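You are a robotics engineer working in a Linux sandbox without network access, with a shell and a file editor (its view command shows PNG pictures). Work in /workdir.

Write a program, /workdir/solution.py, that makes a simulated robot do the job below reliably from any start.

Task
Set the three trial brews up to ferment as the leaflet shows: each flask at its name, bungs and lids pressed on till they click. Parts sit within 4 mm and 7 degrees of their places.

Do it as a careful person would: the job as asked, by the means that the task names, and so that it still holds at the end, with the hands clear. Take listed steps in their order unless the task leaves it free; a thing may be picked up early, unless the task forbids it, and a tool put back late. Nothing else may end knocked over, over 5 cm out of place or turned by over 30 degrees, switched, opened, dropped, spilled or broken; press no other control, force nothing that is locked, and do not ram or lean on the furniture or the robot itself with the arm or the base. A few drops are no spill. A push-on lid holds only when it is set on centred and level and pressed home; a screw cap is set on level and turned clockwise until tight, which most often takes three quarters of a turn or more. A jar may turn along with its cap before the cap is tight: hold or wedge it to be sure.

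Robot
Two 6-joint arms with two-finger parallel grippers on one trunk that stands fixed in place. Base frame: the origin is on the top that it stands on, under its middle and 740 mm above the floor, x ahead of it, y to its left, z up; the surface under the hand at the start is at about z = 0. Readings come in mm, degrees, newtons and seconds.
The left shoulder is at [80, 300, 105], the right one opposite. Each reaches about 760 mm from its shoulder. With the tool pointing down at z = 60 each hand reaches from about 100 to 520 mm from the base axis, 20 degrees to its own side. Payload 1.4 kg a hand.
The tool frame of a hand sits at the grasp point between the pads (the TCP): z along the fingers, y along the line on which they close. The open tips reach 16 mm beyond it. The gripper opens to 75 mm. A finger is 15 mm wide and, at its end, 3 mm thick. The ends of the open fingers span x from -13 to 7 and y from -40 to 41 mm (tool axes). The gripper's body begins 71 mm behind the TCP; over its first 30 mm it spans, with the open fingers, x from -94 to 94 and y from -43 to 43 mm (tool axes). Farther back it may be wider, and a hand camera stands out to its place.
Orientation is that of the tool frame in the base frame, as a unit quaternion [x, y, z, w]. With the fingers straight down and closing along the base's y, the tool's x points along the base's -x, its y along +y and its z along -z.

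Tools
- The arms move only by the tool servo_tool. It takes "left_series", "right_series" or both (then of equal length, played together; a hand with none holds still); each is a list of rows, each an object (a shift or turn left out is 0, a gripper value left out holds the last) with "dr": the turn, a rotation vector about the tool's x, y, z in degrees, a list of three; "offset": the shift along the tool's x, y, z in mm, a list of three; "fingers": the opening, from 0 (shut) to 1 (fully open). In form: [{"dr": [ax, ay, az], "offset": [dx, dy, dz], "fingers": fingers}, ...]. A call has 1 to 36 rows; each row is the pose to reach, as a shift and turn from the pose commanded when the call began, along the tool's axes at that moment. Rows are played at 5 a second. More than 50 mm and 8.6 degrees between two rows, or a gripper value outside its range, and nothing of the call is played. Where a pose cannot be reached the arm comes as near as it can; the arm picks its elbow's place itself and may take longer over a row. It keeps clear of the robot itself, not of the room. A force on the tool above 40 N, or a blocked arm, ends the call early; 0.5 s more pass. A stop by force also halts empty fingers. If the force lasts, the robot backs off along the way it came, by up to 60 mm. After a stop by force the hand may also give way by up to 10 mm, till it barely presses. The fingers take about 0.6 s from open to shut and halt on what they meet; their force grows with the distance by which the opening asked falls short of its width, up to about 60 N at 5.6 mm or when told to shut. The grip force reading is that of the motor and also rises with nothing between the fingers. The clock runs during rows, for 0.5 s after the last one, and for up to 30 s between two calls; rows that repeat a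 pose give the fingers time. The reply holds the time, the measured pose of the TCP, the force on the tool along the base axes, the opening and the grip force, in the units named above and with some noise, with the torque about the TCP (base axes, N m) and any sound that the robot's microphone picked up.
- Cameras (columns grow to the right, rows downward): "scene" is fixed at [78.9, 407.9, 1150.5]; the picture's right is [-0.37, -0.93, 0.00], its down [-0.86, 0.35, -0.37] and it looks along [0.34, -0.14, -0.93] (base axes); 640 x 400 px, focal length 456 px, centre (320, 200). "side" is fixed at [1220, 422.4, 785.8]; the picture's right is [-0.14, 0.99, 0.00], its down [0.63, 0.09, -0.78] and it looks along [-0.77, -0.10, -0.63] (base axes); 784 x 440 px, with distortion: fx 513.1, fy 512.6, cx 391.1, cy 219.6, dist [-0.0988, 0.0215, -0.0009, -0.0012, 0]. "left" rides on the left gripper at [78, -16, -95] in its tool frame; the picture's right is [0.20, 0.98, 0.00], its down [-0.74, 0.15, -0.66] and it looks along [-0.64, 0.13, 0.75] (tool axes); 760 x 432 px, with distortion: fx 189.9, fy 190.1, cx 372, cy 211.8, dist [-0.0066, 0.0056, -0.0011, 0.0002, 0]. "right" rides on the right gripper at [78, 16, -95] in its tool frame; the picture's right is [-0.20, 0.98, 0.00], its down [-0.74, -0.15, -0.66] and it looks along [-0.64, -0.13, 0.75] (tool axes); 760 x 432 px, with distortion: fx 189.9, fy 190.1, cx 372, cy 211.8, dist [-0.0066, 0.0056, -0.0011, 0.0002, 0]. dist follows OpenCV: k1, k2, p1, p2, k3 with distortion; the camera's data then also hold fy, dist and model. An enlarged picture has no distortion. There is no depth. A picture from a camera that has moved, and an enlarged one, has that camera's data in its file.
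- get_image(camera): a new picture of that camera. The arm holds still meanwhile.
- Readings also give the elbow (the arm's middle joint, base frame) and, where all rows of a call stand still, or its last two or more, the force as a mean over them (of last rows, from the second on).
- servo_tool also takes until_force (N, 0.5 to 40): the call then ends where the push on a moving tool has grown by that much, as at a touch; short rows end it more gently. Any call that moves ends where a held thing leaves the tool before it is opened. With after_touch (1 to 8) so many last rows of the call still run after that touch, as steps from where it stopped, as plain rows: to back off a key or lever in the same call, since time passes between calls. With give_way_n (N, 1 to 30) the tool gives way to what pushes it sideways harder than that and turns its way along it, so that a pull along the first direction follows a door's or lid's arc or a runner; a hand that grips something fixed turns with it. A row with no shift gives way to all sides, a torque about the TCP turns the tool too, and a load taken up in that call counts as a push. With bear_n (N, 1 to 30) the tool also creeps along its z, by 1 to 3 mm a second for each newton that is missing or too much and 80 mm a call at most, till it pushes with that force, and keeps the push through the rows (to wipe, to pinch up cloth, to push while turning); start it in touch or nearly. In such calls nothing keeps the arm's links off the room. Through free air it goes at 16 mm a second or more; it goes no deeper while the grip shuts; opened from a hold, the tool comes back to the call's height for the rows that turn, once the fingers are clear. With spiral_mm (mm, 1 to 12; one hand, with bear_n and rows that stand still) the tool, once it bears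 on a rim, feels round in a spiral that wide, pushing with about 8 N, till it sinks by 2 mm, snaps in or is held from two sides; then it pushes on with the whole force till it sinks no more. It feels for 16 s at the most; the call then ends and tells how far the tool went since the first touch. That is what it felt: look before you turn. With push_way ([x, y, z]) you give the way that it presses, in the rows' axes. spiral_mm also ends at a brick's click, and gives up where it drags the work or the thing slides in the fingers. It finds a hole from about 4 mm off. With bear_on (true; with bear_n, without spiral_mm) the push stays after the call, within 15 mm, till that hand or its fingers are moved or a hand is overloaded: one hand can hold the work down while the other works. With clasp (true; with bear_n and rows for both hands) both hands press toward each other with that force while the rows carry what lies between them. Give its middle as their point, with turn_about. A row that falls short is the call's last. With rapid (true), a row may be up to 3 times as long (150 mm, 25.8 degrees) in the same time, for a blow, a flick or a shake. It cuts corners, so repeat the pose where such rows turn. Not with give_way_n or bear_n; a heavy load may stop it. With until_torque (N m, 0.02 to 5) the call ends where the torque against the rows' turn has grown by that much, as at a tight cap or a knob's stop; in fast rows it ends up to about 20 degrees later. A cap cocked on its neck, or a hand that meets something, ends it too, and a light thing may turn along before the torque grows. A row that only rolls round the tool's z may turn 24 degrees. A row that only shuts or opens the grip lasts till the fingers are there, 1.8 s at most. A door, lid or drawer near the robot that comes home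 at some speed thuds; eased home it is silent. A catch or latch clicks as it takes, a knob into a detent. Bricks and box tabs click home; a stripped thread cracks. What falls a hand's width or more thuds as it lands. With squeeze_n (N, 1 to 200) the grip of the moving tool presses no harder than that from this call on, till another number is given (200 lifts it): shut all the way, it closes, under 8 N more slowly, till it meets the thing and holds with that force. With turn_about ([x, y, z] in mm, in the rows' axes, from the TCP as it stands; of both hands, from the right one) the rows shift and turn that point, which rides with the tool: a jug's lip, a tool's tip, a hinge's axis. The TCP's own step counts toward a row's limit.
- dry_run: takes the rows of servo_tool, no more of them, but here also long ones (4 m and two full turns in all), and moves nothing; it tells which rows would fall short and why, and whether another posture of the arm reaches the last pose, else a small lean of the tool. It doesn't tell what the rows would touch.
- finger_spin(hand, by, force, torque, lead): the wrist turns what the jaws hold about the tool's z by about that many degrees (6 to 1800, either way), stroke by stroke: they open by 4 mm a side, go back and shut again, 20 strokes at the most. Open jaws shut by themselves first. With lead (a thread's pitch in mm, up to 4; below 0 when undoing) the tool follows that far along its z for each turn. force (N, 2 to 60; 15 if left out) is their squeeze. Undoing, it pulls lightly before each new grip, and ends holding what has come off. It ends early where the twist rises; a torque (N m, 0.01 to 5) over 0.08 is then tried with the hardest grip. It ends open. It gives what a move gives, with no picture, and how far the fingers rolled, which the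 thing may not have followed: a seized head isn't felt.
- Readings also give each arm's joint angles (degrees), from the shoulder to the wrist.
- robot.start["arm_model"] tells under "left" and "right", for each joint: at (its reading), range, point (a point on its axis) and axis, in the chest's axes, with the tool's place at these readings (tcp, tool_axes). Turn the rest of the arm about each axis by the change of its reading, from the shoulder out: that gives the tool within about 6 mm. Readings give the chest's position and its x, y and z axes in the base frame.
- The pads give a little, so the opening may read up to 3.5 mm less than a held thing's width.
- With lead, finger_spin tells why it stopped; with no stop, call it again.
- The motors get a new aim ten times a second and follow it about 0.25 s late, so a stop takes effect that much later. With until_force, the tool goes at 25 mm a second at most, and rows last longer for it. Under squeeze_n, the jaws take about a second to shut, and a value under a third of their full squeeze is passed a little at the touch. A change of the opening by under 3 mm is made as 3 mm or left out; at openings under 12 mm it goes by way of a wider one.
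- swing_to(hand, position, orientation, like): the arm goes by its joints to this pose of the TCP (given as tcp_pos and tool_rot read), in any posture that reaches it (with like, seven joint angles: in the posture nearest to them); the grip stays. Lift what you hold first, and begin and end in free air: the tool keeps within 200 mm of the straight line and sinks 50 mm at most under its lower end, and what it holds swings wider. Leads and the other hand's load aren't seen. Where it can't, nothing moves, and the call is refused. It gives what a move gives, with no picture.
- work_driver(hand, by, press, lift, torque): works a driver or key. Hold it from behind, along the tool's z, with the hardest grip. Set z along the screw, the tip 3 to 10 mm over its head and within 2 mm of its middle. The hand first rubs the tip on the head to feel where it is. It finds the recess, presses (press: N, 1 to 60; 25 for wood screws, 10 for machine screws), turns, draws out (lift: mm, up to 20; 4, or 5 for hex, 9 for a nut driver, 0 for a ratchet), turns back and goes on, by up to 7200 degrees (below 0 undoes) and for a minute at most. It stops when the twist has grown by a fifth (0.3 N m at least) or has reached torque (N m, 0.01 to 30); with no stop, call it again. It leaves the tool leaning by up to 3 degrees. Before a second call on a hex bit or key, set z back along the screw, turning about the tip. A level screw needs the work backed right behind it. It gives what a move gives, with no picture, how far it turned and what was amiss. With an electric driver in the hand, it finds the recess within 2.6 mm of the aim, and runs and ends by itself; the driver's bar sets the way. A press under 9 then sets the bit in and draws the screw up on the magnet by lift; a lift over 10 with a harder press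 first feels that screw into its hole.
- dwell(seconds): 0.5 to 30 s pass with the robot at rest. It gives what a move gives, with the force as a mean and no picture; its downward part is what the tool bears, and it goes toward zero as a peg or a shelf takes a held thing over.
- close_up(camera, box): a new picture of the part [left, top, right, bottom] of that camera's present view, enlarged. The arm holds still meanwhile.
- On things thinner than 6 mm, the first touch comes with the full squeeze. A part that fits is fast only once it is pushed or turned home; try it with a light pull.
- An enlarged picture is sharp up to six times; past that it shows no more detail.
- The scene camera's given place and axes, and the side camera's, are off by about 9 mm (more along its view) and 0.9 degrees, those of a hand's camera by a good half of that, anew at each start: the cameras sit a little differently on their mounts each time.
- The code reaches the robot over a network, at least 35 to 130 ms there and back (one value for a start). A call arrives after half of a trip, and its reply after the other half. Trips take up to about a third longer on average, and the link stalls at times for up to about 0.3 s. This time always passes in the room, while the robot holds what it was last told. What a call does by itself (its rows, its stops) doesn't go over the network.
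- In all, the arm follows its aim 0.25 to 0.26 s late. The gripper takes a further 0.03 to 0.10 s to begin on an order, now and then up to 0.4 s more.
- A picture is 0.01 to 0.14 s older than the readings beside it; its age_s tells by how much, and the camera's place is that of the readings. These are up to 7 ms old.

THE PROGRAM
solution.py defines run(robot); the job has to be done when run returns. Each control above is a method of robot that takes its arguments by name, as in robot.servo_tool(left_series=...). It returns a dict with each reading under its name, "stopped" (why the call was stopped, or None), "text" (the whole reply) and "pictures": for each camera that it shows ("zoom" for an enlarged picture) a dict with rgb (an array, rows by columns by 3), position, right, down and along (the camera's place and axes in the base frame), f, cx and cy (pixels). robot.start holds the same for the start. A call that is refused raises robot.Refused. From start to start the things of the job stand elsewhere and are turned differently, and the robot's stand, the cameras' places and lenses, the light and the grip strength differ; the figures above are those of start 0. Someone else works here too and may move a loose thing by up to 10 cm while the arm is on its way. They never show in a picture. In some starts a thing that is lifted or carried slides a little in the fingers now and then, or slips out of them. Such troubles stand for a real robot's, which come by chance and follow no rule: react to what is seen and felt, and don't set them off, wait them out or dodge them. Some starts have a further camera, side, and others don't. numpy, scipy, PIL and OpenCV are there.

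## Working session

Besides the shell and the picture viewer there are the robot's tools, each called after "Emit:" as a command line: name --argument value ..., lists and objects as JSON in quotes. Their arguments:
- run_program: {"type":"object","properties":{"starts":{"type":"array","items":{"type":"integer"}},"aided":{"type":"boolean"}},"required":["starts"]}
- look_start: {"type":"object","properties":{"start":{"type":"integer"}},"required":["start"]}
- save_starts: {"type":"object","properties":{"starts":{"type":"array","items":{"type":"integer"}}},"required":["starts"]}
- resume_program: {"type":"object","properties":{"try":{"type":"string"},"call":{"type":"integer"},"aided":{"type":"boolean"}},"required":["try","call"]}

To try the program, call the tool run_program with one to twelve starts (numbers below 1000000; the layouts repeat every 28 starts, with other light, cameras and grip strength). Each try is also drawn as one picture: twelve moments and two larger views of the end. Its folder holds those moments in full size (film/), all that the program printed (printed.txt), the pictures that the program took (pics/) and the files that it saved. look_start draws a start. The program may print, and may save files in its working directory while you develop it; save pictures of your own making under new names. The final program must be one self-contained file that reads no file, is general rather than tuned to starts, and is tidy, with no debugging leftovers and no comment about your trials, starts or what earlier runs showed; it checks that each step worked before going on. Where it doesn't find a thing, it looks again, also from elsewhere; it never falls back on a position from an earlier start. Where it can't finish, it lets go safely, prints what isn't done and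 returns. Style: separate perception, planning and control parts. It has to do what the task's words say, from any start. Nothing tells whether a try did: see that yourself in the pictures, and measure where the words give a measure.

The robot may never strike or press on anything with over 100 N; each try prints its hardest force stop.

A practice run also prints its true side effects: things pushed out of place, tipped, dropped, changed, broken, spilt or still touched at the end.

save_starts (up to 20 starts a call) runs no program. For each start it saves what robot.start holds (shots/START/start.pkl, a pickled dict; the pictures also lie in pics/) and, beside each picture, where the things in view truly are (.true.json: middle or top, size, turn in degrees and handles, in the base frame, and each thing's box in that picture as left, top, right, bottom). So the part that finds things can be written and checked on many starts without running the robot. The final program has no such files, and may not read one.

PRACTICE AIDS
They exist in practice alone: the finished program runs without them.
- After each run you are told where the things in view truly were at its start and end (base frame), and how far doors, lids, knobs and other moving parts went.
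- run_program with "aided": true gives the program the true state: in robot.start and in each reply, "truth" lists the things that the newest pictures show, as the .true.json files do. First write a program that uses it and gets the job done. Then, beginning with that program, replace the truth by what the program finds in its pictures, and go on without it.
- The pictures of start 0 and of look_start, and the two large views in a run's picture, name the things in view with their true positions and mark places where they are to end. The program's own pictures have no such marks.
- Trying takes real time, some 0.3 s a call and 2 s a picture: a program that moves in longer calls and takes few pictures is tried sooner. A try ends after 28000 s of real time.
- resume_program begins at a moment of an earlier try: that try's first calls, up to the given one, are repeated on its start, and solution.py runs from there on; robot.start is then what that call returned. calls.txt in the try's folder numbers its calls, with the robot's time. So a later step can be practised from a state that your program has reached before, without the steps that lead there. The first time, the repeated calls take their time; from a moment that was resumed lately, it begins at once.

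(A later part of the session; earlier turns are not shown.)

Emit:
run_program --starts '[4,20,66,67,69,71,72,78,79,80,81,82]' --aided true

```text
start 4: the program ran to its end; ended at 1007 s after 841 calls; force stops 0; side effects: none; picture: runs/071_start4/film.png
truly, at the start (base frame, mm): flask stand middle [422.0, 279.0, 12.0], turned -139.0 degrees; cider flask middle [503.0, 597.0, 78.0], turned -121.0 degrees; plum wine flask middle [802.0, 369.0, 78.0], turned -110.0 degrees; ginger beer flask middle [646.0, 568.0, 78.0], turned -148.0 degrees; catch jar middle [688.0, 423.0, 58.0], turned -167.0 degrees; airlock cup middle [388.0, -49.0, 52.0], turned -163.0 degrees; airlock float middle [234.0, 262.0, 15.0], turned -157.0 degrees; airlock cup middle [322.0, -69.0, 52.0], turned -163.0 degrees; airlock float middle [174.0, 46.0, 15.0], turned -134.0 degrees; blow-off tube middle [264.0, -137.0, 88.0], turned 107.0 degrees; bored bung middle [396.0, 78.0, 14.0], turned -165.0 degrees; bored bung middle [257.0, 73.0, 14.0], turned -105.0 degrees; bored bung middle [142.0, -4.0, 14.0], turned -130.0 degrees; airlock lid middle [104.0, 110.0, 6.0], turned -133.0 degrees; airlock lid middle [-7.0, 102.0, 6.0], turned -146.0 degrees; airlock holder middle [317.0, -71.0, 35.0], turned -163.0 degrees
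truly, at the end (base frame, mm): flask stand middle [422.0, 279.0, 12.0], turned -139.0 degrees; cider flask middle [535.0, 371.0, 86.0], turned -154.0 degrees; plum wine flask middle [455.0, 301.0, 86.0], turned -134.0 degrees; ginger beer flask middle [375.0, 233.0, 86.0], turned -174.0 degrees; catch jar middle [307.0, 172.0, 66.0], turned 148.0 degrees; airlock cup middle [455.0, 301.0, 195.0], turned -46.0 degrees; airlock float middle [536.0, 371.0, 203.0], turned -83.0 degrees; airlock cup middle [535.0, 371.0, 195.0], turned -99.0 degrees; airlock float middle [456.0, 299.0, 203.0], turned -74.0 degrees; blow-off tube middle [343.0, 204.0, 141.0], turned -138.0 degrees; bored bung middle [535.0, 371.0, 161.0], turned -154.0 degrees; bored bung middle [375.0, 233.0, 161.0], turned -84.0 degrees; bored bung middle [455.0, 301.0, 161.0], turned -44.0 degrees; airlock lid middle [535.0, 371.0, 235.0], turned -7.0 degrees; airlock lid middle [455.0, 301.0, 235.0], turned -56.0 degrees; airlock holder middle [316.0, -70.0, 35.0], turned -163.0 degrees
survey 77 shift [-1. -3.] []
CI -1,-1,0 b-1,-1,0 c-1,-1,0 f-1,-1,0 l-1,-1,0 PL 1,-1,0 b1,-1,0 c1,-1,0 f1,1,0 l1,-1,0 GI 1,-2,0 b1,-2,0 WA 2,-1,0 TUBE 0,-1,-1/t4
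own ci -0.1,0.2 pl -0.2,-0.2 gi -0.1,1.1 wa 2.3,-1.5
placed 14 calls 841 sim 1006 real 1851 wait 1723 []

start 20: the program ran to its end; ended at 916 s after 817 calls; force stops 0; side effects: none; picture: runs/071_start20/film.png
truly, at the start (base frame, mm): flask stand middle [434.0, 287.0, 12.0], turned -117.0 degrees; cider flask middle [655.0, 473.0, 78.0], turned -126.0 degrees; plum wine flask middle [802.0, 350.0, 78.0], turned -110.0 degrees; ginger beer flask middle [562.0, 566.0, 78.0], turned -173.0 degrees; catch jar middle [712.0, 397.0, 58.0], turned -164.0 degrees; airlock cup middle [318.0, -39.0, 52.0], turned -125.0 degrees; airlock float middle [339.0, 45.0, 15.0], turned -166.0 degrees; airlock cup middle [278.0, -96.0, 52.0], turned -125.0 degrees; airlock float middle [137.0, 202.0, 15.0], turned -110.0 degrees; blow-off tube middle [274.0, -185.0, 88.0], turned 145.0 degrees; bored bung middle [422.0, 50.0, 14.0], turned -168.0 degrees; bored bung middle [226.0, -8.0, 14.0], turned -126.0 degrees; bored bung middle [156.0, -69.0, 14.0], turned -123.0 degrees; airlock lid middle [117.0, 131.0, 6.0], turned -124.0 degrees; airlock lid middle [95.0, -4.0, 6.0], turned -130.0 degrees; airlock holder middle [275.0, -100.0, 35.0], turned -125.0 degrees
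truly, at the end (base frame, mm): flask stand middle [434.0, 287.0, 12.0], turned -117.0 degrees; cider flask middle [503.0, 413.0, 86.0], turned -117.0 degrees; plum wine flask middle [456.0, 318.0, 86.0], turned -132.0 degrees; ginger beer flask middle [407.0, 225.0, 86.0], turned 121.0 degrees; catch jar middle [368.0, 145.0, 66.0], turned 133.0 degrees; airlock cup middle [456.0, 318.0, 195.0], turned -38.0 degrees; airlock float middle [456.0, 318.0, 203.0], turned -139.0 degrees; airlock cup middle [504.0, 413.0, 195.0], turned -31.0 degrees; airlock float middle [505.0, 414.0, 203.0], turned -98.0 degrees; blow-off tube middle [389.0, 188.0, 140.0], turned -117.0 degrees; bored bung middle [503.0, 413.0, 161.0], turned -117.0 degrees; bored bung middle [407.0, 225.0, 161.0], turned -59.0 degrees; bored bung middle [456.0, 318.0, 161.0], turned -42.0 degrees; airlock lid middle [504.0, 413.0, 235.0], turned 41.0 degrees; airlock lid middle [456.0, 318.0, 235.0], turned 36.0 degrees; airlock holder middle [275.0, -98.0, 35.0], turned -125.0 degrees
survey 57 shift [ 1. -4.] []
CI 1,-2,0 b1,-2,0 c1,-1,0 f0,0,0 l1,-1,0 PL 2,0,0 b2,0,0 c2,0,0 f2,0,0 l2,0,0 GI 3,-2,0 b3,-2,0 WA 1,0,0 TUBE 0,-1,-2/t6
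own ci 1.2,-0.8 pl 1.6,-0.3 gi 1.2,-1.6 wa 1.9,-0.5
placed 14 calls 817 sim 916 real 1640 wait 1523 []

start 66: the program ran to its end; ended at 936 s after 769 calls; force stops 0; side effects: none; picture: runs/071_start66/film.png
truly, at the start (base frame, mm): flask stand middle [447.0, 267.0, 12.0], turned -141.0 degrees; cider flask middle [602.0, 536.0, 78.0], turned -152.0 degrees; plum wine flask middle [788.0, 448.0, 78.0], turned -123.0 degrees; ginger beer flask middle [706.0, 610.0, 78.0], turned -119.0 degrees; catch jar middle [681.0, 297.0, 58.0], turned -144.0 degrees; airlock cup middle [395.0, -37.0, 52.0], turned -112.0 degrees; airlock float middle [269.0, 239.0, 15.0], turned -120.0 degrees; airlock cup middle [369.0, -102.0, 52.0], turned -112.0 degrees; airlock float middle [146.0, 87.0, 15.0], turned -115.0 degrees; blow-off tube middle [384.0, -189.0, 88.0], turned 158.0 degrees; bored bung middle [295.0, 68.0, 14.0], turned -104.0 degrees; bored bung middle [206.0, -18.0, 14.0], turned -132.0 degrees; bored bung middle [202.0, -98.0, 14.0], turned -141.0 degrees; airlock lid middle [126.0, 23.0, 6.0], turned -113.0 degrees; airlock lid middle [95.0, -62.0, 6.0], turned -121.0 degrees; airlock holder middle [367.0, -106.0, 35.0], turned -112.0 degrees
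truly, at the end (base frame, mm): flask stand middle [447.0, 267.0, 12.0], turned -141.0 degrees; cider flask middle [562.0, 355.0, 86.0], turned 157.0 degrees; plum wine flask middle [480.0, 288.0, 86.0], turned -175.0 degrees; ginger beer flask middle [400.0, 220.0, 86.0], turned -160.0 degrees; catch jar middle [330.0, 164.0, 66.0], turned -166.0 degrees; airlock cup middle [480.0, 288.0, 195.0], turned -31.0 degrees; airlock float middle [561.0, 355.0, 203.0], turned -67.0 degrees; airlock cup middle [562.0, 355.0, 195.0], turned -87.0 degrees; blow-off tube middle [396.0, -173.0, 88.0], turned -126.0 degrees; bored bung middle [562.0, 355.0, 161.0], turned -113.0 degrees; bored bung middle [400.0, 220.0, 161.0], turned -70.0 degrees; bored bung middle [480.0, 288.0, 161.0], turned -85.0 degrees; airlock lid middle [480.0, 288.0, 235.0], turned -6.0 degrees; airlock lid middle [406.0, -107.0, 38.0], turned 7.0 degrees; airlock holder middle [393.0, -146.0, 35.0], turned -111.0 degrees
survey 46 shift [-5. -1.] []
Stopped, because the lid isn't where it was. Not in place: lid (cider), tube (ginger).
CI 0,-2,0 b0,-2,0 c0,-2,0 f1,-3,0 PL 1,-2,0 b1,-2,0 c1,-2,0 l1,-2,0 GI 1,1,0 b1,1,0 WA 1,0,0 TUBE 208,304,-54/t1
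own ci -0.2,-1.4 pl 0.9,-0.7 gi 0.4,0.9 wa 1.6,-1.1
placed 12 calls 769 sim 936 real 1616 wait 1478 ["666 take: the lid isn't where it was", "691 take: the lid isn't where it was", "707 take: the lid isn't where it was", "732 take: the lid isn't where it was", '748 take: the holder has been moved', "765 take: the lid isn't where it was"]

start 67: the program ran to its end; ended at 902 s after 746 calls; force stops 0; side effects: none; picture: runs/071_start67/film.png
truly, at the start (base frame, mm): flask stand middle [275.0, 284.0, 12.0], turned -89.0 degrees; cider flask middle [136.0, 544.0, 78.0], turned -88.0 degrees; plum wine flask middle [495.0, 612.0, 78.0], turned -115.0 degrees; ginger beer flask middle [242.0, 733.0, 78.0], turned -98.0 degrees; catch jar middle [403.0, 401.0, 58.0], turned -72.0 degrees; airlock cup middle [462.0, 35.0, 52.0], turned -69.0 degrees; airlock cup middle [487.0, -31.0, 52.0], turned -69.0 degrees; airlock float middle [135.0, -19.0, 15.0], turned -109.0 degrees; blow-off tube middle [558.0, -84.0, 88.0], turned -159.0 degrees; bored bung middle [378.0, 14.0, 14.0], turned -82.0 degrees; bored bung middle [318.0, 41.0, 14.0], turned -104.0 degrees; bored bung middle [323.0, -132.0, 14.0], turned -71.0 degrees; airlock lid middle [191.0, -82.0, 6.0], turned -128.0 degrees; airlock lid middle [201.0, -171.0, 6.0], turned -116.0 degrees; leaflet middle [605.0, 298.0, 133.0], turned -89.0 degrees; airlock holder middle [489.0, -35.0, 35.0], turned -69.0 degrees
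truly, at the end (base frame, mm): flask stand middle [275.0, 284.0, 12.0], turned -89.0 degrees; cider flask middle [278.0, 427.0, 86.0], turned -122.0 degrees; plum wine flask middle [279.0, 322.0, 86.0], turned -118.0 degrees; ginger beer flask middle [280.0, 219.0, 86.0], turned 155.0 degrees; catch jar middle [283.0, 127.0, 66.0], turned -123.0 degrees; airlock cup middle [279.0, 322.0, 195.0], turned -33.0 degrees; airlock cup middle [278.0, 427.0, 195.0], turned -4.0 degrees; airlock float middle [278.0, 321.0, 203.0], turned -25.0 degrees; blow-off tube middle [281.0, 176.0, 141.0], turned -89.0 degrees; bored bung middle [279.0, 322.0, 161.0], turned -28.0 degrees; bored bung middle [278.0, 427.0, 161.0], turned -32.0 degrees; bored bung middle [280.0, 219.0, 161.0], turned -25.0 degrees; airlock lid middle [279.0, 322.0, 235.0], turned -53.0 degrees; airlock lid middle [278.0, 427.0, 235.0], turned -15.0 degrees
survey 51 shift [-1.  1.] [('leaflet', [52.0, -4.0], -1)]
CI 2,-1,0 b2,-1,0 c2,-1,0 l2,-1,0 PL 2,-1,0 b2,-1,0 c2,-1,0 f3,-2,0 l2,-1,0 GI 0,-2,0 b0,-2,0 WA 2,-1,0 TUBE -1,-2,-1/t2
own ci 1.8,-0.3 pl 0.8,-1.8 gi -0.1,-0.9 wa 1.7,0.2
placed 14 calls 746 sim 902 real 1680 wait 1563 []

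start 69: the program ran to its end; ended at 945 s after 799 calls; force stops 0; side effects: none; picture: runs/071_start69/film.png
truly, at the start (base frame, mm): flask stand middle [430.0, 235.0, 12.0], turned -129.0 degrees; cider flask middle [606.0, 445.0, 78.0], turned -112.0 degrees; plum wine flask middle [742.0, 345.0, 78.0], turned -118.0 degrees; ginger beer flask middle [707.0, 526.0, 78.0], turned -114.0 degrees; catch jar middle [615.0, 213.0, 58.0], turned -152.0 degrees; airlock cup middle [458.0, -28.0, 52.0], turned -141.0 degrees; airlock float middle [123.0, 164.0, 15.0], turned -164.0 degrees; airlock cup middle [404.0, -72.0, 52.0], turned -141.0 degrees; airlock float middle [238.0, 60.0, 15.0], turned -101.0 degrees; blow-off tube middle [375.0, -156.0, 88.0], turned 129.0 degrees; bored bung middle [359.0, 5.0, 14.0], turned -132.0 degrees; bored bung middle [221.0, -55.0, 14.0], turned -145.0 degrees; bored bung middle [233.0, -142.0, 14.0], turned -136.0 degrees; airlock lid middle [181.0, 42.0, 6.0], turned -135.0 degrees; airlock lid middle [135.0, -161.0, 6.0], turned -166.0 degrees; airlock holder middle [400.0, -75.0, 35.0], turned -141.0 degrees
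truly, at the end (base frame, mm): flask stand middle [430.0, 235.0, 12.0], turned -129.0 degrees; cider flask middle [523.0, 345.0, 86.0], turned -117.0 degrees; plum wine flask middle [457.0, 263.0, 86.0], turned -149.0 degrees; ginger beer flask middle [393.0, 182.0, 86.0], turned -134.0 degrees; catch jar middle [336.0, 110.0, 66.0], turned -177.0 degrees; airlock cup middle [457.0, 263.0, 195.0], turned -39.0 degrees; airlock float middle [522.0, 346.0, 203.0], turned -18.0 degrees; airlock cup middle [523.0, 346.0, 195.0], turned -24.0 degrees; airlock float middle [458.0, 263.0, 203.0], turned -83.0 degrees; blow-off tube middle [367.0, 148.0, 142.0], turned -129.0 degrees; bored bung middle [523.0, 345.0, 161.0], turned -117.0 degrees; bored bung middle [393.0, 182.0, 162.0], turned -134.0 degrees; bored bung middle [457.0, 263.0, 161.0], turned -59.0 degrees; airlock lid middle [457.0, 263.0, 235.0], turned -73.0 degrees; airlock lid middle [523.0, 346.0, 235.0], turned -21.0 degrees; airlock holder middle [398.0, -73.0, 35.0], turned -141.0 degrees
survey 51 shift [-10.  -0.] []
CI 1,-3,0 b1,-3,0 c0,-4,0 f1,-4,0 l0,-4,0 PL 1,-3,0 b1,-3,0 c1,-3,0 f1,-2,0 l1,-3,0 GI -1,-1,0 b-1,-1,1 WA 1,0,0 TUBE -1,0,0/t3
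own ci -0.5,-1.4 pl -0.3,-1.1 gi -0.9,-0.1 wa 1.8,-0.9
placed 14 calls 799 sim 945 real 1711 wait 1603 []

start 71: the program ran to its end; ended at 1002 s after 850 calls; force stops 0; side effects: none; picture: runs/071_start71/film.png
truly, at the start (base frame, mm): flask stand middle [417.0, 231.0, 12.0], turned -133.0 degrees; cider flask middle [592.0, 467.0, 78.0], turned -145.0 degrees; plum wine flask middle [789.0, 339.0, 78.0], turned -120.0 degrees; ginger beer flask middle [719.0, 538.0, 78.0], turned -124.0 degrees; catch jar middle [671.0, 258.0, 58.0], turned -136.0 degrees; airlock cup middle [457.0, -27.0, 52.0], turned -160.0 degrees; airlock float middle [211.0, 58.0, 15.0], turned -117.0 degrees; airlock cup middle [391.0, -51.0, 52.0], turned -160.0 degrees; airlock float middle [133.0, 88.0, 15.0], turned -147.0 degrees; blow-off tube middle [336.0, -121.0, 88.0], turned 110.0 degrees; bored bung middle [180.0, 145.0, 14.0], turned -166.0 degrees; bored bung middle [264.0, 37.0, 14.0], turned -151.0 degrees; bored bung middle [224.0, -109.0, 14.0], turned -166.0 degrees; airlock lid middle [152.0, -58.0, 6.0], turned -169.0 degrees; airlock lid middle [81.0, -168.0, 6.0], turned -149.0 degrees; airlock holder middle [386.0, -53.0, 35.0], turned -160.0 degrees
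truly, at the end (base frame, mm): flask stand middle [417.0, 231.0, 12.0], turned -133.0 degrees; cider flask middle [518.0, 333.0, 86.0], turned -146.0 degrees; plum wine flask middle [448.0, 257.0, 86.0], turned -144.0 degrees; ginger beer flask middle [378.0, 181.0, 86.0], turned -141.0 degrees; catch jar middle [315.0, 112.0, 66.0], turned -171.0 degrees; airlock cup middle [449.0, 258.0, 195.0], turned -89.0 degrees; airlock cup middle [518.0, 333.0, 195.0], turned 7.0 degrees; airlock float middle [518.0, 334.0, 203.0], turned -36.0 degrees; blow-off tube middle [349.0, 149.0, 142.0], turned -132.0 degrees; bored bung middle [448.0, 257.0, 161.0], turned -144.0 degrees; bored bung middle [518.0, 333.0, 161.0], turned -146.0 degrees; bored bung middle [378.0, 181.0, 161.0], turned -141.0 degrees; airlock lid middle [449.0, 258.0, 235.0], turned -96.0 degrees; airlock lid middle [518.0, 333.0, 235.0], turned -40.0 degrees
survey 51 shift [-1.  2.] []
CI 2,-2,0 b2,-2,0 c2,-2,0 f1,-2,0 l2,-2,0 PL 0,-1,0 b0,-1,0 c-2,-1,0 l-2,-1,0 GI -2,0,0 b-2,0,0 WA 2,1,0 TUBE -2,0,0/t2
own ci 0.7,-1.3 pl -1.0,-0.7 gi -1.6,-2.1 wa 2.2,-0.6
placed 14 calls 850 sim 1002 real 1713 wait 1594 ["554 take: the cup isn't where it was", "563 come_in: the arm can't reach there", "563 put: the cup can't be set down as it is held", "563 put: the cup can't be set down as it is held"]

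start 72: the program ran to its end; ended at 955 s after 856 calls; force stops 0; side effects: none; picture: runs/071_start72/film.png
truly, at the start (base frame, mm): flask stand middle [436.0, 269.0, 12.0], turned -133.0 degrees; cider flask middle [591.0, 538.0, 78.0], turned -161.0 degrees; plum wine flask middle [746.0, 494.0, 78.0], turned -124.0 degrees; ginger beer flask middle [672.0, 656.0, 78.0], turned -114.0 degrees; catch jar middle [597.0, 251.0, 58.0], turned -158.0 degrees; airlock cup middle [363.0, -3.0, 52.0], turned -116.0 degrees; airlock float middle [209.0, 147.0, 15.0], turned -115.0 degrees; airlock cup middle [332.0, -65.0, 52.0], turned -116.0 degrees; airlock float middle [156.0, 25.0, 15.0], turned -152.0 degrees; blow-off tube middle [341.0, -153.0, 88.0], turned 154.0 degrees; bored bung middle [225.0, 85.0, 14.0], turned -110.0 degrees; bored bung middle [240.0, 9.0, 14.0], turned -151.0 degrees; bored bung middle [109.0, -39.0, 14.0], turned -100.0 degrees; airlock lid middle [137.0, 179.0, 6.0], turned -160.0 degrees; airlock lid middle [84.0, 68.0, 6.0], turned -133.0 degrees; airlock holder middle [330.0, -70.0, 35.0], turned -116.0 degrees
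truly, at the end (base frame, mm): flask stand middle [436.0, 269.0, 12.0], turned -133.0 degrees; cider flask middle [537.0, 373.0, 86.0], turned -162.0 degrees; plum wine flask middle [466.0, 294.0, 86.0], turned -153.0 degrees; ginger beer flask middle [396.0, 219.0, 86.0], turned -129.0 degrees; catch jar middle [334.0, 150.0, 66.0], turned -177.0 degrees; airlock cup middle [537.0, 372.0, 195.0], turned -67.0 degrees; airlock float middle [538.0, 372.0, 203.0], turned -5.0 degrees; airlock cup middle [465.0, 294.0, 195.0], turned -9.0 degrees; airlock float middle [464.0, 292.0, 203.0], turned -58.0 degrees; blow-off tube middle [367.0, 187.0, 142.0], turned -133.0 degrees; bored bung middle [466.0, 294.0, 161.0], turned -63.0 degrees; bored bung middle [396.0, 219.0, 161.0], turned -129.0 degrees; bored bung middle [537.0, 373.0, 161.0], turned 18.0 degrees; airlock lid middle [537.0, 372.0, 235.0], turned -141.0 degrees; airlock lid middle [465.0, 294.0, 235.0], turned -7.0 degrees; airlock holder middle [330.0, -68.0, 35.0], turned -117.0 degrees
survey 46 shift [ -7. -12.] []
CI 0,-3,0 b0,-3,0 c1,-2,0 f0,-2,0 l1,-2,0 PL 1,-1,0 b1,-1,0 c2,-2,0 f4,-1,0/t5 l2,-2,0 GI -1,-1,0 b-1,-1,0 WA 2,1,0 TUBE -2,-1,0/t2
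own ci 0.7,-0.8 pl 1.3,-0.7 gi 0.9,1.1 wa 1.6,-0.2
placed 14 calls 856 sim 955 real 1679 wait 1565 ["186 take: the plum isn't where it was", "748 take: the lid isn't where it was"]

start 78: the program ran to its end; ended at 986 s after 849 calls; force stops 0; side effects: none; picture: runs/071_start78/film.png
truly, at the start (base frame, mm): flask stand middle [432.0, 242.0, 12.0], turned -135.0 degrees; cider flask middle [566.0, 483.0, 78.0], turned -140.0 degrees; plum wine flask middle [772.0, 435.0, 78.0], turned -140.0 degrees; ginger beer flask middle [644.0, 563.0, 78.0], turned -159.0 degrees; catch jar middle [635.0, 410.0, 58.0], turned -99.0 degrees; airlock cup middle [397.0, 6.0, 52.0], turned -141.0 degrees; airlock float middle [238.0, 94.0, 15.0], turned -159.0 degrees; airlock cup middle [343.0, -39.0, 52.0], turned -141.0 degrees; airlock float middle [215.0, 184.0, 15.0], turned -153.0 degrees; blow-off tube middle [315.0, -123.0, 88.0], turned 129.0 degrees; bored bung middle [281.0, 56.0, 14.0], turned -141.0 degrees; bored bung middle [234.0, 20.0, 14.0], turned -136.0 degrees; bored bung middle [162.0, -49.0, 14.0], turned -128.0 degrees; airlock lid middle [73.0, 88.0, 6.0], turned -121.0 degrees; airlock lid middle [147.0, -151.0, 6.0], turned -121.0 degrees; airlock holder middle [339.0, -42.0, 35.0], turned -141.0 degrees
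truly, at the end (base frame, mm): flask stand middle [432.0, 242.0, 12.0], turned -135.0 degrees; cider flask middle [537.0, 342.0, 86.0], turned -162.0 degrees; plum wine flask middle [461.0, 267.0, 86.0], turned -170.0 degrees; ginger beer flask middle [388.0, 192.0, 86.0], turned 177.0 degrees; catch jar middle [325.0, 128.0, 66.0], turned -162.0 degrees; airlock cup middle [538.0, 342.0, 195.0], turned -104.0 degrees; airlock float middle [540.0, 343.0, 203.0], turned -168.0 degrees; airlock cup middle [462.0, 267.0, 195.0], turned -17.0 degrees; airlock float middle [463.0, 267.0, 203.0], turned -174.0 degrees; blow-off tube middle [359.0, 162.0, 140.0], turned -136.0 degrees; bored bung middle [537.0, 342.0, 161.0], turned -162.0 degrees; bored bung middle [461.0, 267.0, 161.0], turned -170.0 degrees; bored bung middle [388.0, 192.0, 161.0], turned -93.0 degrees; airlock lid middle [538.0, 342.0, 235.0], turned -68.0 degrees; airlock lid middle [462.0, 267.0, 235.0], turned -26.0 degrees; apple pulp bag middle [-292.0, -658.0, 49.0], turned -135.0 degrees
survey 46 shift [-9.  6.] []
CI 0,-2,0 b0,-2,0 c-1,-2,0 f-3,-1,0/t1 l-1,-2,0 PL 2,-3,0 b2,-3,0 c1,-2,0 f0,-2,0 l1,-2,0 GI 1,-2,0 b1,-2,0 WA 1,-1,0 TUBE -1,-1,-2/t4
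own ci -0.3,-0.7 pl 1.0,-1.1 gi 1.3,-1.1 wa 1.8,-0.5
placed 14 calls 849 sim 986 real 1798 wait 1686 ["616 take: the float isn't where it was"]

start 79: the program ran to its end; ended at 963 s after 821 calls; force stops 0; side effects: none; picture: runs/071_start79/film.png
truly, at the start (base frame, mm): flask stand middle [385.0, 221.0, 12.0], turned -126.0 degrees; cider flask middle [518.0, 526.0, 78.0], turned -133.0 degrees; plum wine flask middle [610.0, 370.0, 78.0], turned -146.0 degrees; ginger beer flask middle [653.0, 561.0, 78.0], turned -169.0 degrees; catch jar middle [705.0, 316.0, 58.0], turned -149.0 degrees; airlock cup middle [409.0, -33.0, 52.0], turned -131.0 degrees; airlock float middle [152.0, 170.0, 15.0], turned -101.0 degrees; airlock cup middle [363.0, -86.0, 52.0], turned -131.0 degrees; airlock float middle [179.0, 94.0, 15.0], turned -157.0 degrees; blow-off tube middle [350.0, -174.0, 88.0], turned 139.0 degrees; bored bung middle [268.0, -67.0, 14.0], turned -118.0 degrees; bored bung middle [181.0, -42.0, 14.0], turned -147.0 degrees; bored bung middle [181.0, -143.0, 14.0], turned -111.0 degrees; airlock lid middle [99.0, 41.0, 6.0], turned -135.0 degrees; airlock lid middle [120.0, -189.0, 6.0], turned -105.0 degrees; airlock holder middle [360.0, -90.0, 35.0], turned -131.0 degrees
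truly, at the end (base frame, mm): flask stand middle [385.0, 221.0, 12.0], turned -126.0 degrees; cider flask middle [473.0, 335.0, 86.0], turned -133.0 degrees; plum wine flask middle [411.0, 249.0, 86.0], turned -162.0 degrees; ginger beer flask middle [350.0, 164.0, 86.0], turned 112.0 degrees; catch jar middle [298.0, 91.0, 66.0], turned 101.0 degrees; airlock cup middle [412.0, 250.0, 195.0], turned -46.0 degrees; airlock float middle [474.0, 334.0, 203.0], turned 35.0 degrees; airlock cup middle [473.0, 335.0, 195.0], turned -85.0 degrees; airlock float middle [411.0, 247.0, 203.0], turned -133.0 degrees; blow-off tube middle [326.0, 130.0, 140.0], turned -126.0 degrees; bored bung middle [350.0, 164.0, 161.0], turned -68.0 degrees; bored bung middle [411.0, 249.0, 161.0], turned -72.0 degrees; bored bung middle [473.0, 335.0, 161.0], turned -43.0 degrees; airlock lid middle [412.0, 250.0, 235.0], turned -2.0 degrees; airlock lid middle [473.0, 335.0, 235.0], turned 49.0 degrees
survey 51 shift [ 3. -8.] []
CI 1,-2,0 b1,-2,0 c1,-2,0 f1,0,0 l1,-2,0 PL 2,-1,0 b2,-1,0 c1,-1,0 f4,0,0/t4 l1,-1,0 GI 2,-1,0 b2,-1,0 WA 1,0,0 TUBE 0,0,-2/t5
own ci 0.7,-0.8 pl 1.4,-0.9 gi -1.8,-1.4 wa 1.6,1.6
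placed 14 calls 821 sim 963 real 1682 wait 1564 ["574 put: the float can't be set down as it is held", "574 put: the float can't be set down as it is held", "574 put: the float can't be set down as it is held", "711 take: the lid isn't where it was"]

start 80: the program ran to its end; ended at 897 s after 769 calls; force stops 0; side effects: none; picture: runs/071_start80/film.png
truly, at the start (base frame, mm): flask stand middle [391.0, 263.0, 12.0], turned -146.0 degrees; cider flask middle [553.0, 492.0, 78.0], turned -136.0 degrees; plum wine flask middle [720.0, 439.0, 78.0], turned -110.0 degrees; ginger beer flask middle [688.0, 553.0, 78.0], turned -131.0 degrees; catch jar middle [601.0, 181.0, 58.0], turned -114.0 degrees; airlock cup middle [338.0, -50.0, 52.0], turned -110.0 degrees; airlock float middle [164.0, 109.0, 15.0], turned -135.0 degrees; airlock cup middle [314.0, -116.0, 52.0], turned -111.0 degrees; airlock float middle [93.0, 75.0, 15.0], turned -143.0 degrees; blow-off tube middle [329.0, -209.0, 88.0], turned 151.0 degrees; bored bung middle [188.0, 55.0, 14.0], turned -121.0 degrees; bored bung middle [111.0, 136.0, 14.0], turned -96.0 degrees; bored bung middle [67.0, -98.0, 14.0], turned -159.0 degrees; airlock lid middle [176.0, -41.0, 6.0], turned -148.0 degrees; airlock lid middle [7.0, 103.0, 6.0], turned -140.0 degrees; airlock holder middle [312.0, -121.0, 35.0], turned -111.0 degrees
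truly, at the end (base frame, mm): flask stand middle [391.0, 263.0, 12.0], turned -146.0 degrees; cider flask middle [515.0, 337.0, 86.0], turned -143.0 degrees; plum wine flask middle [428.0, 283.0, 86.0], turned -157.0 degrees; ginger beer flask middle [337.0, 223.0, 86.0], turned -157.0 degrees; catch jar middle [263.0, 172.0, 66.0], turned -135.0 degrees; airlock cup middle [428.0, 283.0, 195.0], turned -39.0 degrees; airlock float middle [428.0, 283.0, 203.0], turned -114.0 degrees; airlock cup middle [515.0, 337.0, 195.0], turned -32.0 degrees; airlock float middle [513.0, 337.0, 203.0], turned -21.0 degrees; blow-off tube middle [303.0, 200.0, 140.0], turned -147.0 degrees; bored bung middle [337.0, 223.0, 161.0], turned -67.0 degrees; bored bung middle [515.0, 337.0, 161.0], turned -53.0 degrees; bored bung middle [428.0, 283.0, 161.0], turned -67.0 degrees; airlock lid middle [428.0, 283.0, 235.0], turned -77.0 degrees; airlock lid middle [515.0, 337.0, 235.0], turned -65.0 degrees; airlock holder middle [311.0, -117.0, 35.0], turned -111.0 degrees
survey 60 shift [-3.  4.] []
CI 1,2,0 b1,2,0 c1,2,0 f2,1,0/t5 l1,2,0 PL -2,-2,0 b-2,-2,0 c-2,-2,0 f-2,-2,0 l-2,-2,0 GI 2,-3,0 b2,-3,0 WA 2,-2,0 TUBE -1,-3,-2/t5
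own ci 0.2,-0.5 pl 0.5,-1.4 gi -0.1,0.0 wa 2.1,-1.4
placed 14 calls 769 sim 897 real 1641 wait 1527 []

start 81: the program ran to its end; ended at 923 s after 798 calls; force stops 0; side effects: none; picture: runs/071_start81/film.png
truly, at the start (base frame, mm): flask stand middle [423.0, 226.0, 12.0], turned -137.0 degrees; cider flask middle [422.0, 422.0, 78.0], turned -130.0 degrees; plum wine flask middle [704.0, 391.0, 78.0], turned -116.0 degrees; ginger beer flask middle [601.0, 556.0, 78.0], turned -157.0 degrees; catch jar middle [649.0, 278.0, 58.0], turned -124.0 degrees; airlock cup middle [370.0, -31.0, 52.0], turned -125.0 degrees; airlock float middle [234.0, 171.0, 15.0], turned -135.0 degrees; airlock cup middle [330.0, -88.0, 52.0], turned -125.0 degrees; airlock float middle [176.0, 100.0, 15.0], turned -162.0 degrees; blow-off tube middle [326.0, -176.0, 88.0], turned 145.0 degrees; bored bung middle [274.0, 21.0, 14.0], turned -128.0 degrees; bored bung middle [212.0, -29.0, 14.0], turned -139.0 degrees; bored bung middle [88.0, 50.0, 14.0], turned -162.0 degrees; airlock lid middle [32.0, 88.0, 6.0], turned -141.0 degrees; airlock lid middle [148.0, -109.0, 6.0], turned -132.0 degrees; airlock holder middle [328.0, -92.0, 35.0], turned -125.0 degrees
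truly, at the end (base frame, mm): flask stand middle [423.0, 226.0, 12.0], turned -137.0 degrees; cider flask middle [530.0, 321.0, 86.0], turned -151.0 degrees; plum wine flask middle [454.0, 249.0, 86.0], turned -156.0 degrees; ginger beer flask middle [377.0, 177.0, 86.0], turned 164.0 degrees; catch jar middle [312.0, 115.0, 66.0], turned -152.0 degrees; airlock cup middle [454.0, 249.0, 195.0], turned -26.0 degrees; airlock float middle [532.0, 321.0, 203.0], turned -85.0 degrees; airlock cup middle [530.0, 321.0, 195.0], turned -42.0 degrees; airlock float middle [454.0, 248.0, 203.0], turned -75.0 degrees; blow-off tube middle [347.0, 149.0, 140.0], turned -137.0 degrees; bored bung middle [454.0, 249.0, 161.0], turned -156.0 degrees; bored bung middle [377.0, 177.0, 161.0], turned -106.0 degrees; bored bung middle [530.0, 321.0, 161.0], turned 29.0 degrees; airlock lid middle [530.0, 321.0, 235.0], turned -72.0 degrees; airlock lid middle [454.0, 249.0, 235.0], turned -65.0 degrees
survey 53 shift [-7. -5.] []
CI 2,-3,0 b2,-3,0 c2,-3,0 f0,-1,0 l2,-3,0 PL 2,-2,0 b2,-2,0 c2,-2,0 f2,-1,0 l2,-2,0 GI 2,-2,0 b2,-2,0 WA 2,-1,0 TUBE -1,-2,-2/t5
own ci 1.4,-1.4 pl 1.4,-1.0 gi 1.8,-0.9 wa 2.1,-0.6
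placed 14 calls 798 sim 923 real 1646 wait 1529 ["617 take: the float isn't where it was"]

start 82: the program ran to its end; ended at 1060 s after 886 calls; force stops 0; side effects: none; picture: runs/071_start82/film.png
truly, at the start (base frame, mm): flask stand middle [447.0, 273.0, 12.0], turned -132.0 degrees; cider flask middle [584.0, 537.0, 78.0], turned -152.0 degrees; plum wine flask middle [755.0, 383.0, 78.0], turned -142.0 degrees; ginger beer flask middle [731.0, 552.0, 78.0], turned -155.0 degrees; catch jar middle [599.0, 244.0, 58.0], turned -109.0 degrees; airlock cup middle [280.0, 1.0, 52.0], turned -125.0 degrees; airlock float middle [188.0, 142.0, 15.0], turned -116.0 degrees; airlock cup middle [239.0, -56.0, 52.0], turned -125.0 degrees; airlock float middle [102.0, 154.0, 15.0], turned -124.0 degrees; blow-off tube middle [234.0, -145.0, 88.0], turned 145.0 degrees; bored bung middle [234.0, 74.0, 14.0], turned -124.0 degrees; bored bung middle [186.0, 31.0, 14.0], turned -103.0 degrees; bored bung middle [98.0, -40.0, 14.0], turned -134.0 degrees; airlock lid middle [122.0, 216.0, 6.0], turned -124.0 degrees; airlock lid middle [-42.0, 99.0, 6.0], turned -112.0 degrees; airlock holder middle [236.0, -60.0, 35.0], turned -125.0 degrees
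truly, at the end (base frame, mm): flask stand middle [447.0, 273.0, 12.0], turned -132.0 degrees; cider flask middle [547.0, 375.0, 86.0], turned -165.0 degrees; plum wine flask middle [478.0, 297.0, 86.0], turned -155.0 degrees; ginger beer flask middle [408.0, 223.0, 86.0], turned 170.0 degrees; catch jar middle [346.0, 153.0, 66.0], turned -127.0 degrees; airlock cup middle [478.0, 297.0, 195.0], turned -32.0 degrees; airlock float middle [479.0, 297.0, 203.0], turned -27.0 degrees; airlock cup middle [547.0, 376.0, 195.0], turned -36.0 degrees; airlock float middle [548.0, 376.0, 203.0], turned 14.0 degrees; blow-off tube middle [379.0, 191.0, 142.0], turned -132.0 degrees; bored bung middle [478.0, 297.0, 161.0], turned -65.0 degrees; bored bung middle [408.0, 223.0, 161.0], turned -10.0 degrees; bored bung middle [547.0, 375.0, 161.0], turned 15.0 degrees; airlock lid middle [547.0, 376.0, 235.0], turned -87.0 degrees; airlock lid middle [478.0, 297.0, 235.0], turned -13.0 degrees; airlock holder middle [238.0, -57.0, 35.0], turned -126.0 degrees
survey 62 shift [11. 14.] [('cider', [-8.0, 10.0], -17), ('plum', [-5.0, 14.0], -43), ('ginger', [-8.0, 14.0], -16)]
CI 2,0,0 b2,0,0 c2,-1,0 f1,0,0 l2,-1,0 PL 1,1,0 b1,1,0 c1,1,0 f1,2,0 l1,1,0 GI -2,-2,0 b-2,-2,0 WA 2,-1,0 TUBE -2,-2,0/t2
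own ci 1.0,0.5 pl 1.2,1.1 gi -1.6,-0.9 wa 1.8,-0.7
placed 14 calls 886 sim 1060 real 1821 wait 1695 []
```

```bash
cd /workdir; cut -c1-130 runs/071_start66/log.txt | grep -v "round\| miss \| bear " | awk '/checkpoint.*placed 12/{f=1} f' | grep -v " fit .*(0\.[0-2]" | head -100
```

```text
== checkpoint 623 placed 12 real 1326 wait 1242
[623 t761] place lid:ci
 chose None 0.77 [ 84.  -62.4]
 [623 t761] park R 1.22
 [623 t761] take L lid h-172/p40 on holder
  [629] left lid 76/76 at [ 82.9 -61.6  -0.4] tilt 0.1
  [632] left lid 62/62 at [ 83.  -61.5  -0.4] tilt 0.1
  [634] left lid 63/64 at [ 83.  -61.5  -0.4] tilt 0.1
  [635] shut 40.7 31.3
  [636] left lid 67/68 at [ 8.5  0.7 18.3] tilt 0.9 w 40.7
  [638] left lid 70/70 at [ 8.7  0.6 17.9] tilt 0.3 w 40.7
 [638 t789] put L on holder
  leaving 0.91 h-45/p39
  [644] scene holder 45/47 off [ 1.5 -0.1 21.2] tilt [0.1 0.1] w 40.7
  [645] side holder 52/52 off [ 1.6  0.  21.2] tilt [0.1 0.1] w 40.7
  [646] left holder 71/71, lid 67/67 off [ 1.3 -0.3 20.9] tilt [0.1 0.2] w 40.7
  [648] left holder 68/68, lid 64/64 off [ 1.2 -0.6 12.5] tilt [0.3 0.4] w 40.7
  [648 t800] _lower L on holder h-45/p39
   [650] left holder 70/70, lid 63/62 off [0.7 1.1 7.2] tilt [-0.1 -0.1] w 40.7
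   [652] left holder 62/62, lid NO 41/41 off [ 0.3  1.  -0.5] tilt [-0.1 -0.1] w 40.7
   [653] press 2.0 [366.2 -67.1  50.8] F [0.0, -0.1, 0.9]
   [654] left holder 62/62, lid NO 40/40 off [ 0.5  1.1 -0.7] tilt [-0.  -0.2] w 40.7
  [654 t806] _let_go L on holder h-45/p39
  true [('k lid', [379, -66, 38], 6, 0), ('older', [365, -105, 35], -112, 0)]
 [656 t810] confirm L lid on holder
  [658] left holder 72/73, lid 49/49 at [-40.8   0.7  30.2] tilt 0.5
== checkpoint 658 placed 12 real 1399 wait 1303
[658 t813] place lid:ci
 chose ('lid', 'cider') 1.06 [368.5 -69.9]
 [658 t813] park R 1.22
 [658 t813] take L lid h-45/p50 on cup
  [663] left lid 55/55 at [-40.9  -0.   31.1] tilt 0.3
  [666] left lid NO 38/38 at [-40.9  -0.   31.1] tilt 0.3
  FAIL take the lid isn't where it was
[666 t821] recover the lid isn't where it was
 [667 t824] find lid
  [669] fit holder [ 306. -219.] (0.31, 79)
  [669] fit holder [ 306. -219.] (0.43, 43)
  again scene holder True [ 316.5 -196.2]
  [670] scene lid NO 2/3 at [-40.9  -0.   31.1] tilt 0.2
  [672] fit lid [387. -73.] (0.8, 23)
  again scene lid True [373.8 -69. ]
[672 t824] place lid:ci
 chose None 0.96 [373.8 -69. ]
 [672 t824] park R 1.22
 [672 t824] take L lid h-109/p35 on holder
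  strayed left [('lid', array([374., -69.]))]
  [676] left lid NO 13/13 at [373.8 -68.9   0. ] tilt 0.0
  [678] fit lid [565.  57.] (0.33, 42)
  again scene lid False [373.8 -68.9]
  strayed left [('lid', array([374., -69.]))]
  [682] left lid NO 6/6 at [373.8 -68.9   0. ] tilt 0.0
  [684] fit lid [565.  57.] (0.32, 42)
  again scene lid False [373.8 -68.9]
  [686] left lid NO 6/7 at [373.8 -68.9   0. ] tilt 0.0
  [687] scene lid 78/80 at [373.8 -68.9   0. ] tilt 0.0
  [690] left lid NO 1/3 at [373.8 -68.9   0. ] tilt 0.0
  [691] side lid NO 3/6 at [373.8 -68.9   0. ] tilt 0.0
  FAIL take the lid isn't where it was
[691 t842] recover the lid isn't where it was
 [692 t845] find lid
  [694] fit lid [358. -81.] (0.74, 28)
  again scene lid True [370.5 -90.8]
[694 t845] place lid:ci
 chose None 0.4 [370.5 -90.8]
 [694 t845] park L 1.22
 [695 t862] take R lid h69/p-0 on holder
  strayed right [('lid', array([371., -91.]))]
  [702] right lid NO 0/0 at [370.6 -90.7   0. ] tilt 0.0
  again scene lid False [370.6 -90.7]
  [706] right lid NO 0/0 at [370.6 -90.7   0. ] tilt 0.0
  [707] side lid NO 2/2 at [370.6 -90.7   0. ] tilt 0.0
  FAIL take the lid isn't where it was
[707 t870] recover the lid isn't where it was
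 [707 t870] find lid
  [709] fit lid [565.  57.] (0.3, 46)
  again scene lid False [370.6 -90.7]
  [712] fit lid [392. -47.] (0.77, 77)
  again right lid True [381.3 -67.6]
[712 t870] place lid:ci
 chose None 0.98 [381.3 -67.6]
 [712 t870] park R 1.22
 [713 t881] take L lid h-104/p35 on holder
  strayed left [('lid', array([381., -68.]))]
  [717] left lid NO 26/38 at [381.3 -67.6   0. ] tilt 0.0
  again scene lid False [381.3 -67.6]
  strayed left [('lid', array([381., -68.]))]
  [723] left lid NO 23/25 at [381.3 -67.6   0. ] tilt 0.0
  [725] fit lid [566.  58.] (0.3, 45)
  again scene lid False [381.3 -67.6]
  [727] left lid NO 23/25 at [381.3 -67.6   0. ] tilt 0.0
  [728] scene lid 76/76 at [389.8 -69.1  -0. ] tilt 0.0
  [731] left lid NO 3/3 at [389.8 -69.1  -0. ] tilt 0.0
  [732] side lid NO 3/3 at [389.8 -69.1  -0. ] tilt 0.0
  FAIL take the lid isn't where it was
[732 t898] recover the lid isn't where it was
 [733 t901] find lid
  [735] fit lid [386. -87.] (0.76, 38)
  again scene lid True [402.1 -90.8]
[735 t901] place lid:ci
```

View /workdir/runs/071_start66/film.png

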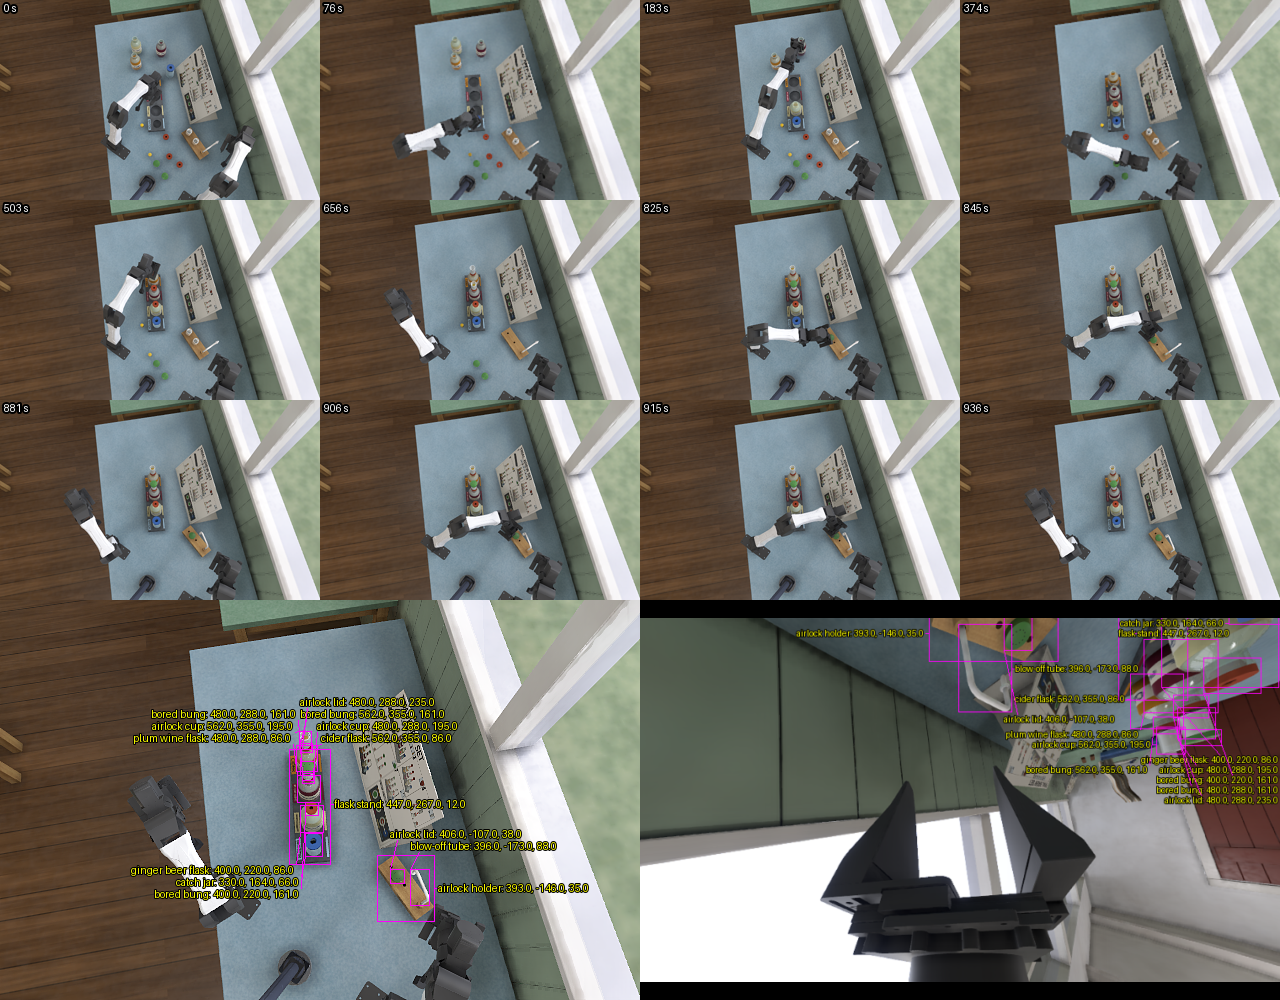

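```bash
cd /workdir && ls runs/071_start66/film; cut -c1-130 runs/071_start66/log.txt | grep -v "round\| miss \| bear " | awk '/checkpoint.*placed 9/{f=1} /checkpoint.*placed 11/{f=0} f' | grep -v " fit .*(0\.[0-2]" | head -70; python3 - <<'EOF'
import cv2,glob,numpy as np
fs=sorted(glob.glob('/workdir/runs/071_start66/film/*.png'))
ims=[cv2.imread(f) for f in fs]
print([i.shape for i in ims])
sel=[cv2.resize(i[130:400,220:460],None,fx=2,fy=2,interpolation=cv2.INTER_CUBIC) for i in (ims[4],ims[5],ims[11])]
cv2.imwrite('/tmp/m.png',np.hstack(sel))
EOF
```

```text
00_0s.png
01_76s.png
02_183s.png
03_374s.png
04_503s.png
05_656s.png
06_825s.png
07_845s.png
08_881s.png
09_906s.png
10_915s.png
11_936s.png
== checkpoint 514 placed 9 real 1094 wait 1031
[514 t604] place float:pl float:ci
 chose ('float', 'plum') 0.98 [137.7  84.1]
 [514 t604] park R 1.22
 [514 t604] take L float h-98/p40 on cup
  [521] left float 91/91 at [137.3  83.2   0.5] tilt 0.0
  [524] left float 68/68 at [137.3  83.2   0.5] tilt 0.0
  [525] shut 19.4 15.6
  [526] left float 85/85 at [17.6  0.6 28.2] tilt 0.8 w 19.4
  [528] left float 89/89 at [17.6  0.5 28.2] tilt 0.2 w 19.4
 [528 t625] put L on cup
  leaving 0.9 h-1/p41
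  [534] side cup 91/91, float 92/93 off [ 0.6  0.6 68.8] tilt [0.2 0.2] w 19.4
  [535] left cup 84/84, float 85/86 off [ 0.6  0.6 68.9] tilt [0.1 0.2] w 19.4
  [537] left cup 83/83, float 82/83 off [ 0.4  1.5 61.9] tilt [0.1 0.1] w 19.4
  [539] left cup 82/82, float 83/83 off [ 0.4 -0.1 56.4] tilt [0.2 0.2] w 19.4
  [539 t640] _lower L on cup h-1/p41
   [541] left cup 83/83, float 87/87 off [ 0.1  0.6 48.1] tilt [0.5 0. ] w 19.4
   [543] left cup 84/84, float 75/84 off [ 2.3  0.7 41.5] tilt [-2.  -0.8] w 19.4
  [543 t644] _let_go L on cup h-1/p41
  true [('stand', [447, 267, 12], -141, 0), ('flask', [480, 288, 86], -175, 0), ('k cup', [480, 287, 195], -31, 0), ('float', [479
 [545 t648] confirm L float on cup
 [546 t651] park L 1.22
 [548] scene cup 93/93 at [0.6 0.4 6.1] tilt 0.3
 float seen True
== checkpoint 549 placed 10 real 1167 wait 1098
[549 t655] place float:ci
 chose ('float', 'cider') 0.64 [261.8 233.4]
 [549 t655] park R 1.22
 [549 t655] take L float h-51/p50 on cup
  [555] left float 90/91 at [261.6 236.4   0.2] tilt 0.0
  [558] left float 86/86 at [261.6 236.3   0.2] tilt 0.0
  [559] shut 19.4 15.6
  [560] left float 86/87 at [20.8  0.5 23.3] tilt 0.1 w 19.4
  [562] left float 92/91 at [20.9  0.4 23.2] tilt 0.1 w 19.4
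 [562 t676] put L on cup
  leaving 0.62 h2/p50
  [568] side cup 92/92, float 93/92 off [-2.7 -0.5 69. ] tilt [ 0.4 -0.3] w 19.4
  [569] left cup 89/89, float 81/82 off [-2.8 -0.5 69.1] tilt [ 0.2 -0.3] w 19.4
  [571] left cup 88/88, float 79/81 off [ 1.1 -0.4 62.5] tilt [-0.1  0. ] w 19.4
  [571 t686] _lower L on cup h2/p50
   [573] left cup 90/90, float 84/81 off [-0.6  1.6 50.6] tilt [-0.1 -0.7] w 19.4
   [575] left cup 91/92, float 77/77 off [-0.8  0.  42. ] tilt [ 0.  -0.1] w 19.4
  [575 t691] _let_go L on cup h2/p50
  true [('flask', [562, 355, 86], 157, 0), ('float', [561, 355, 203], -67, 0), ('k cup', [562, 355, 195], -87, 0), (' bung', [562,
 [577 t695] confirm L float on cup
 [578 t698] park L 1.22
 [580] scene cup 89/90 at [ 0.6 -0.1  6.1] tilt 0.3
 float seen True
[(400, 640, 3), (400, 640, 3), (400, 640, 3), (400, 640, 3), (400, 640, 3), (400, 640, 3), (400, 640, 3), (400, 640, 3), (400, 640, 3), (400, 640, 3), (400, 640, 3), (400, 640, 3)]
```

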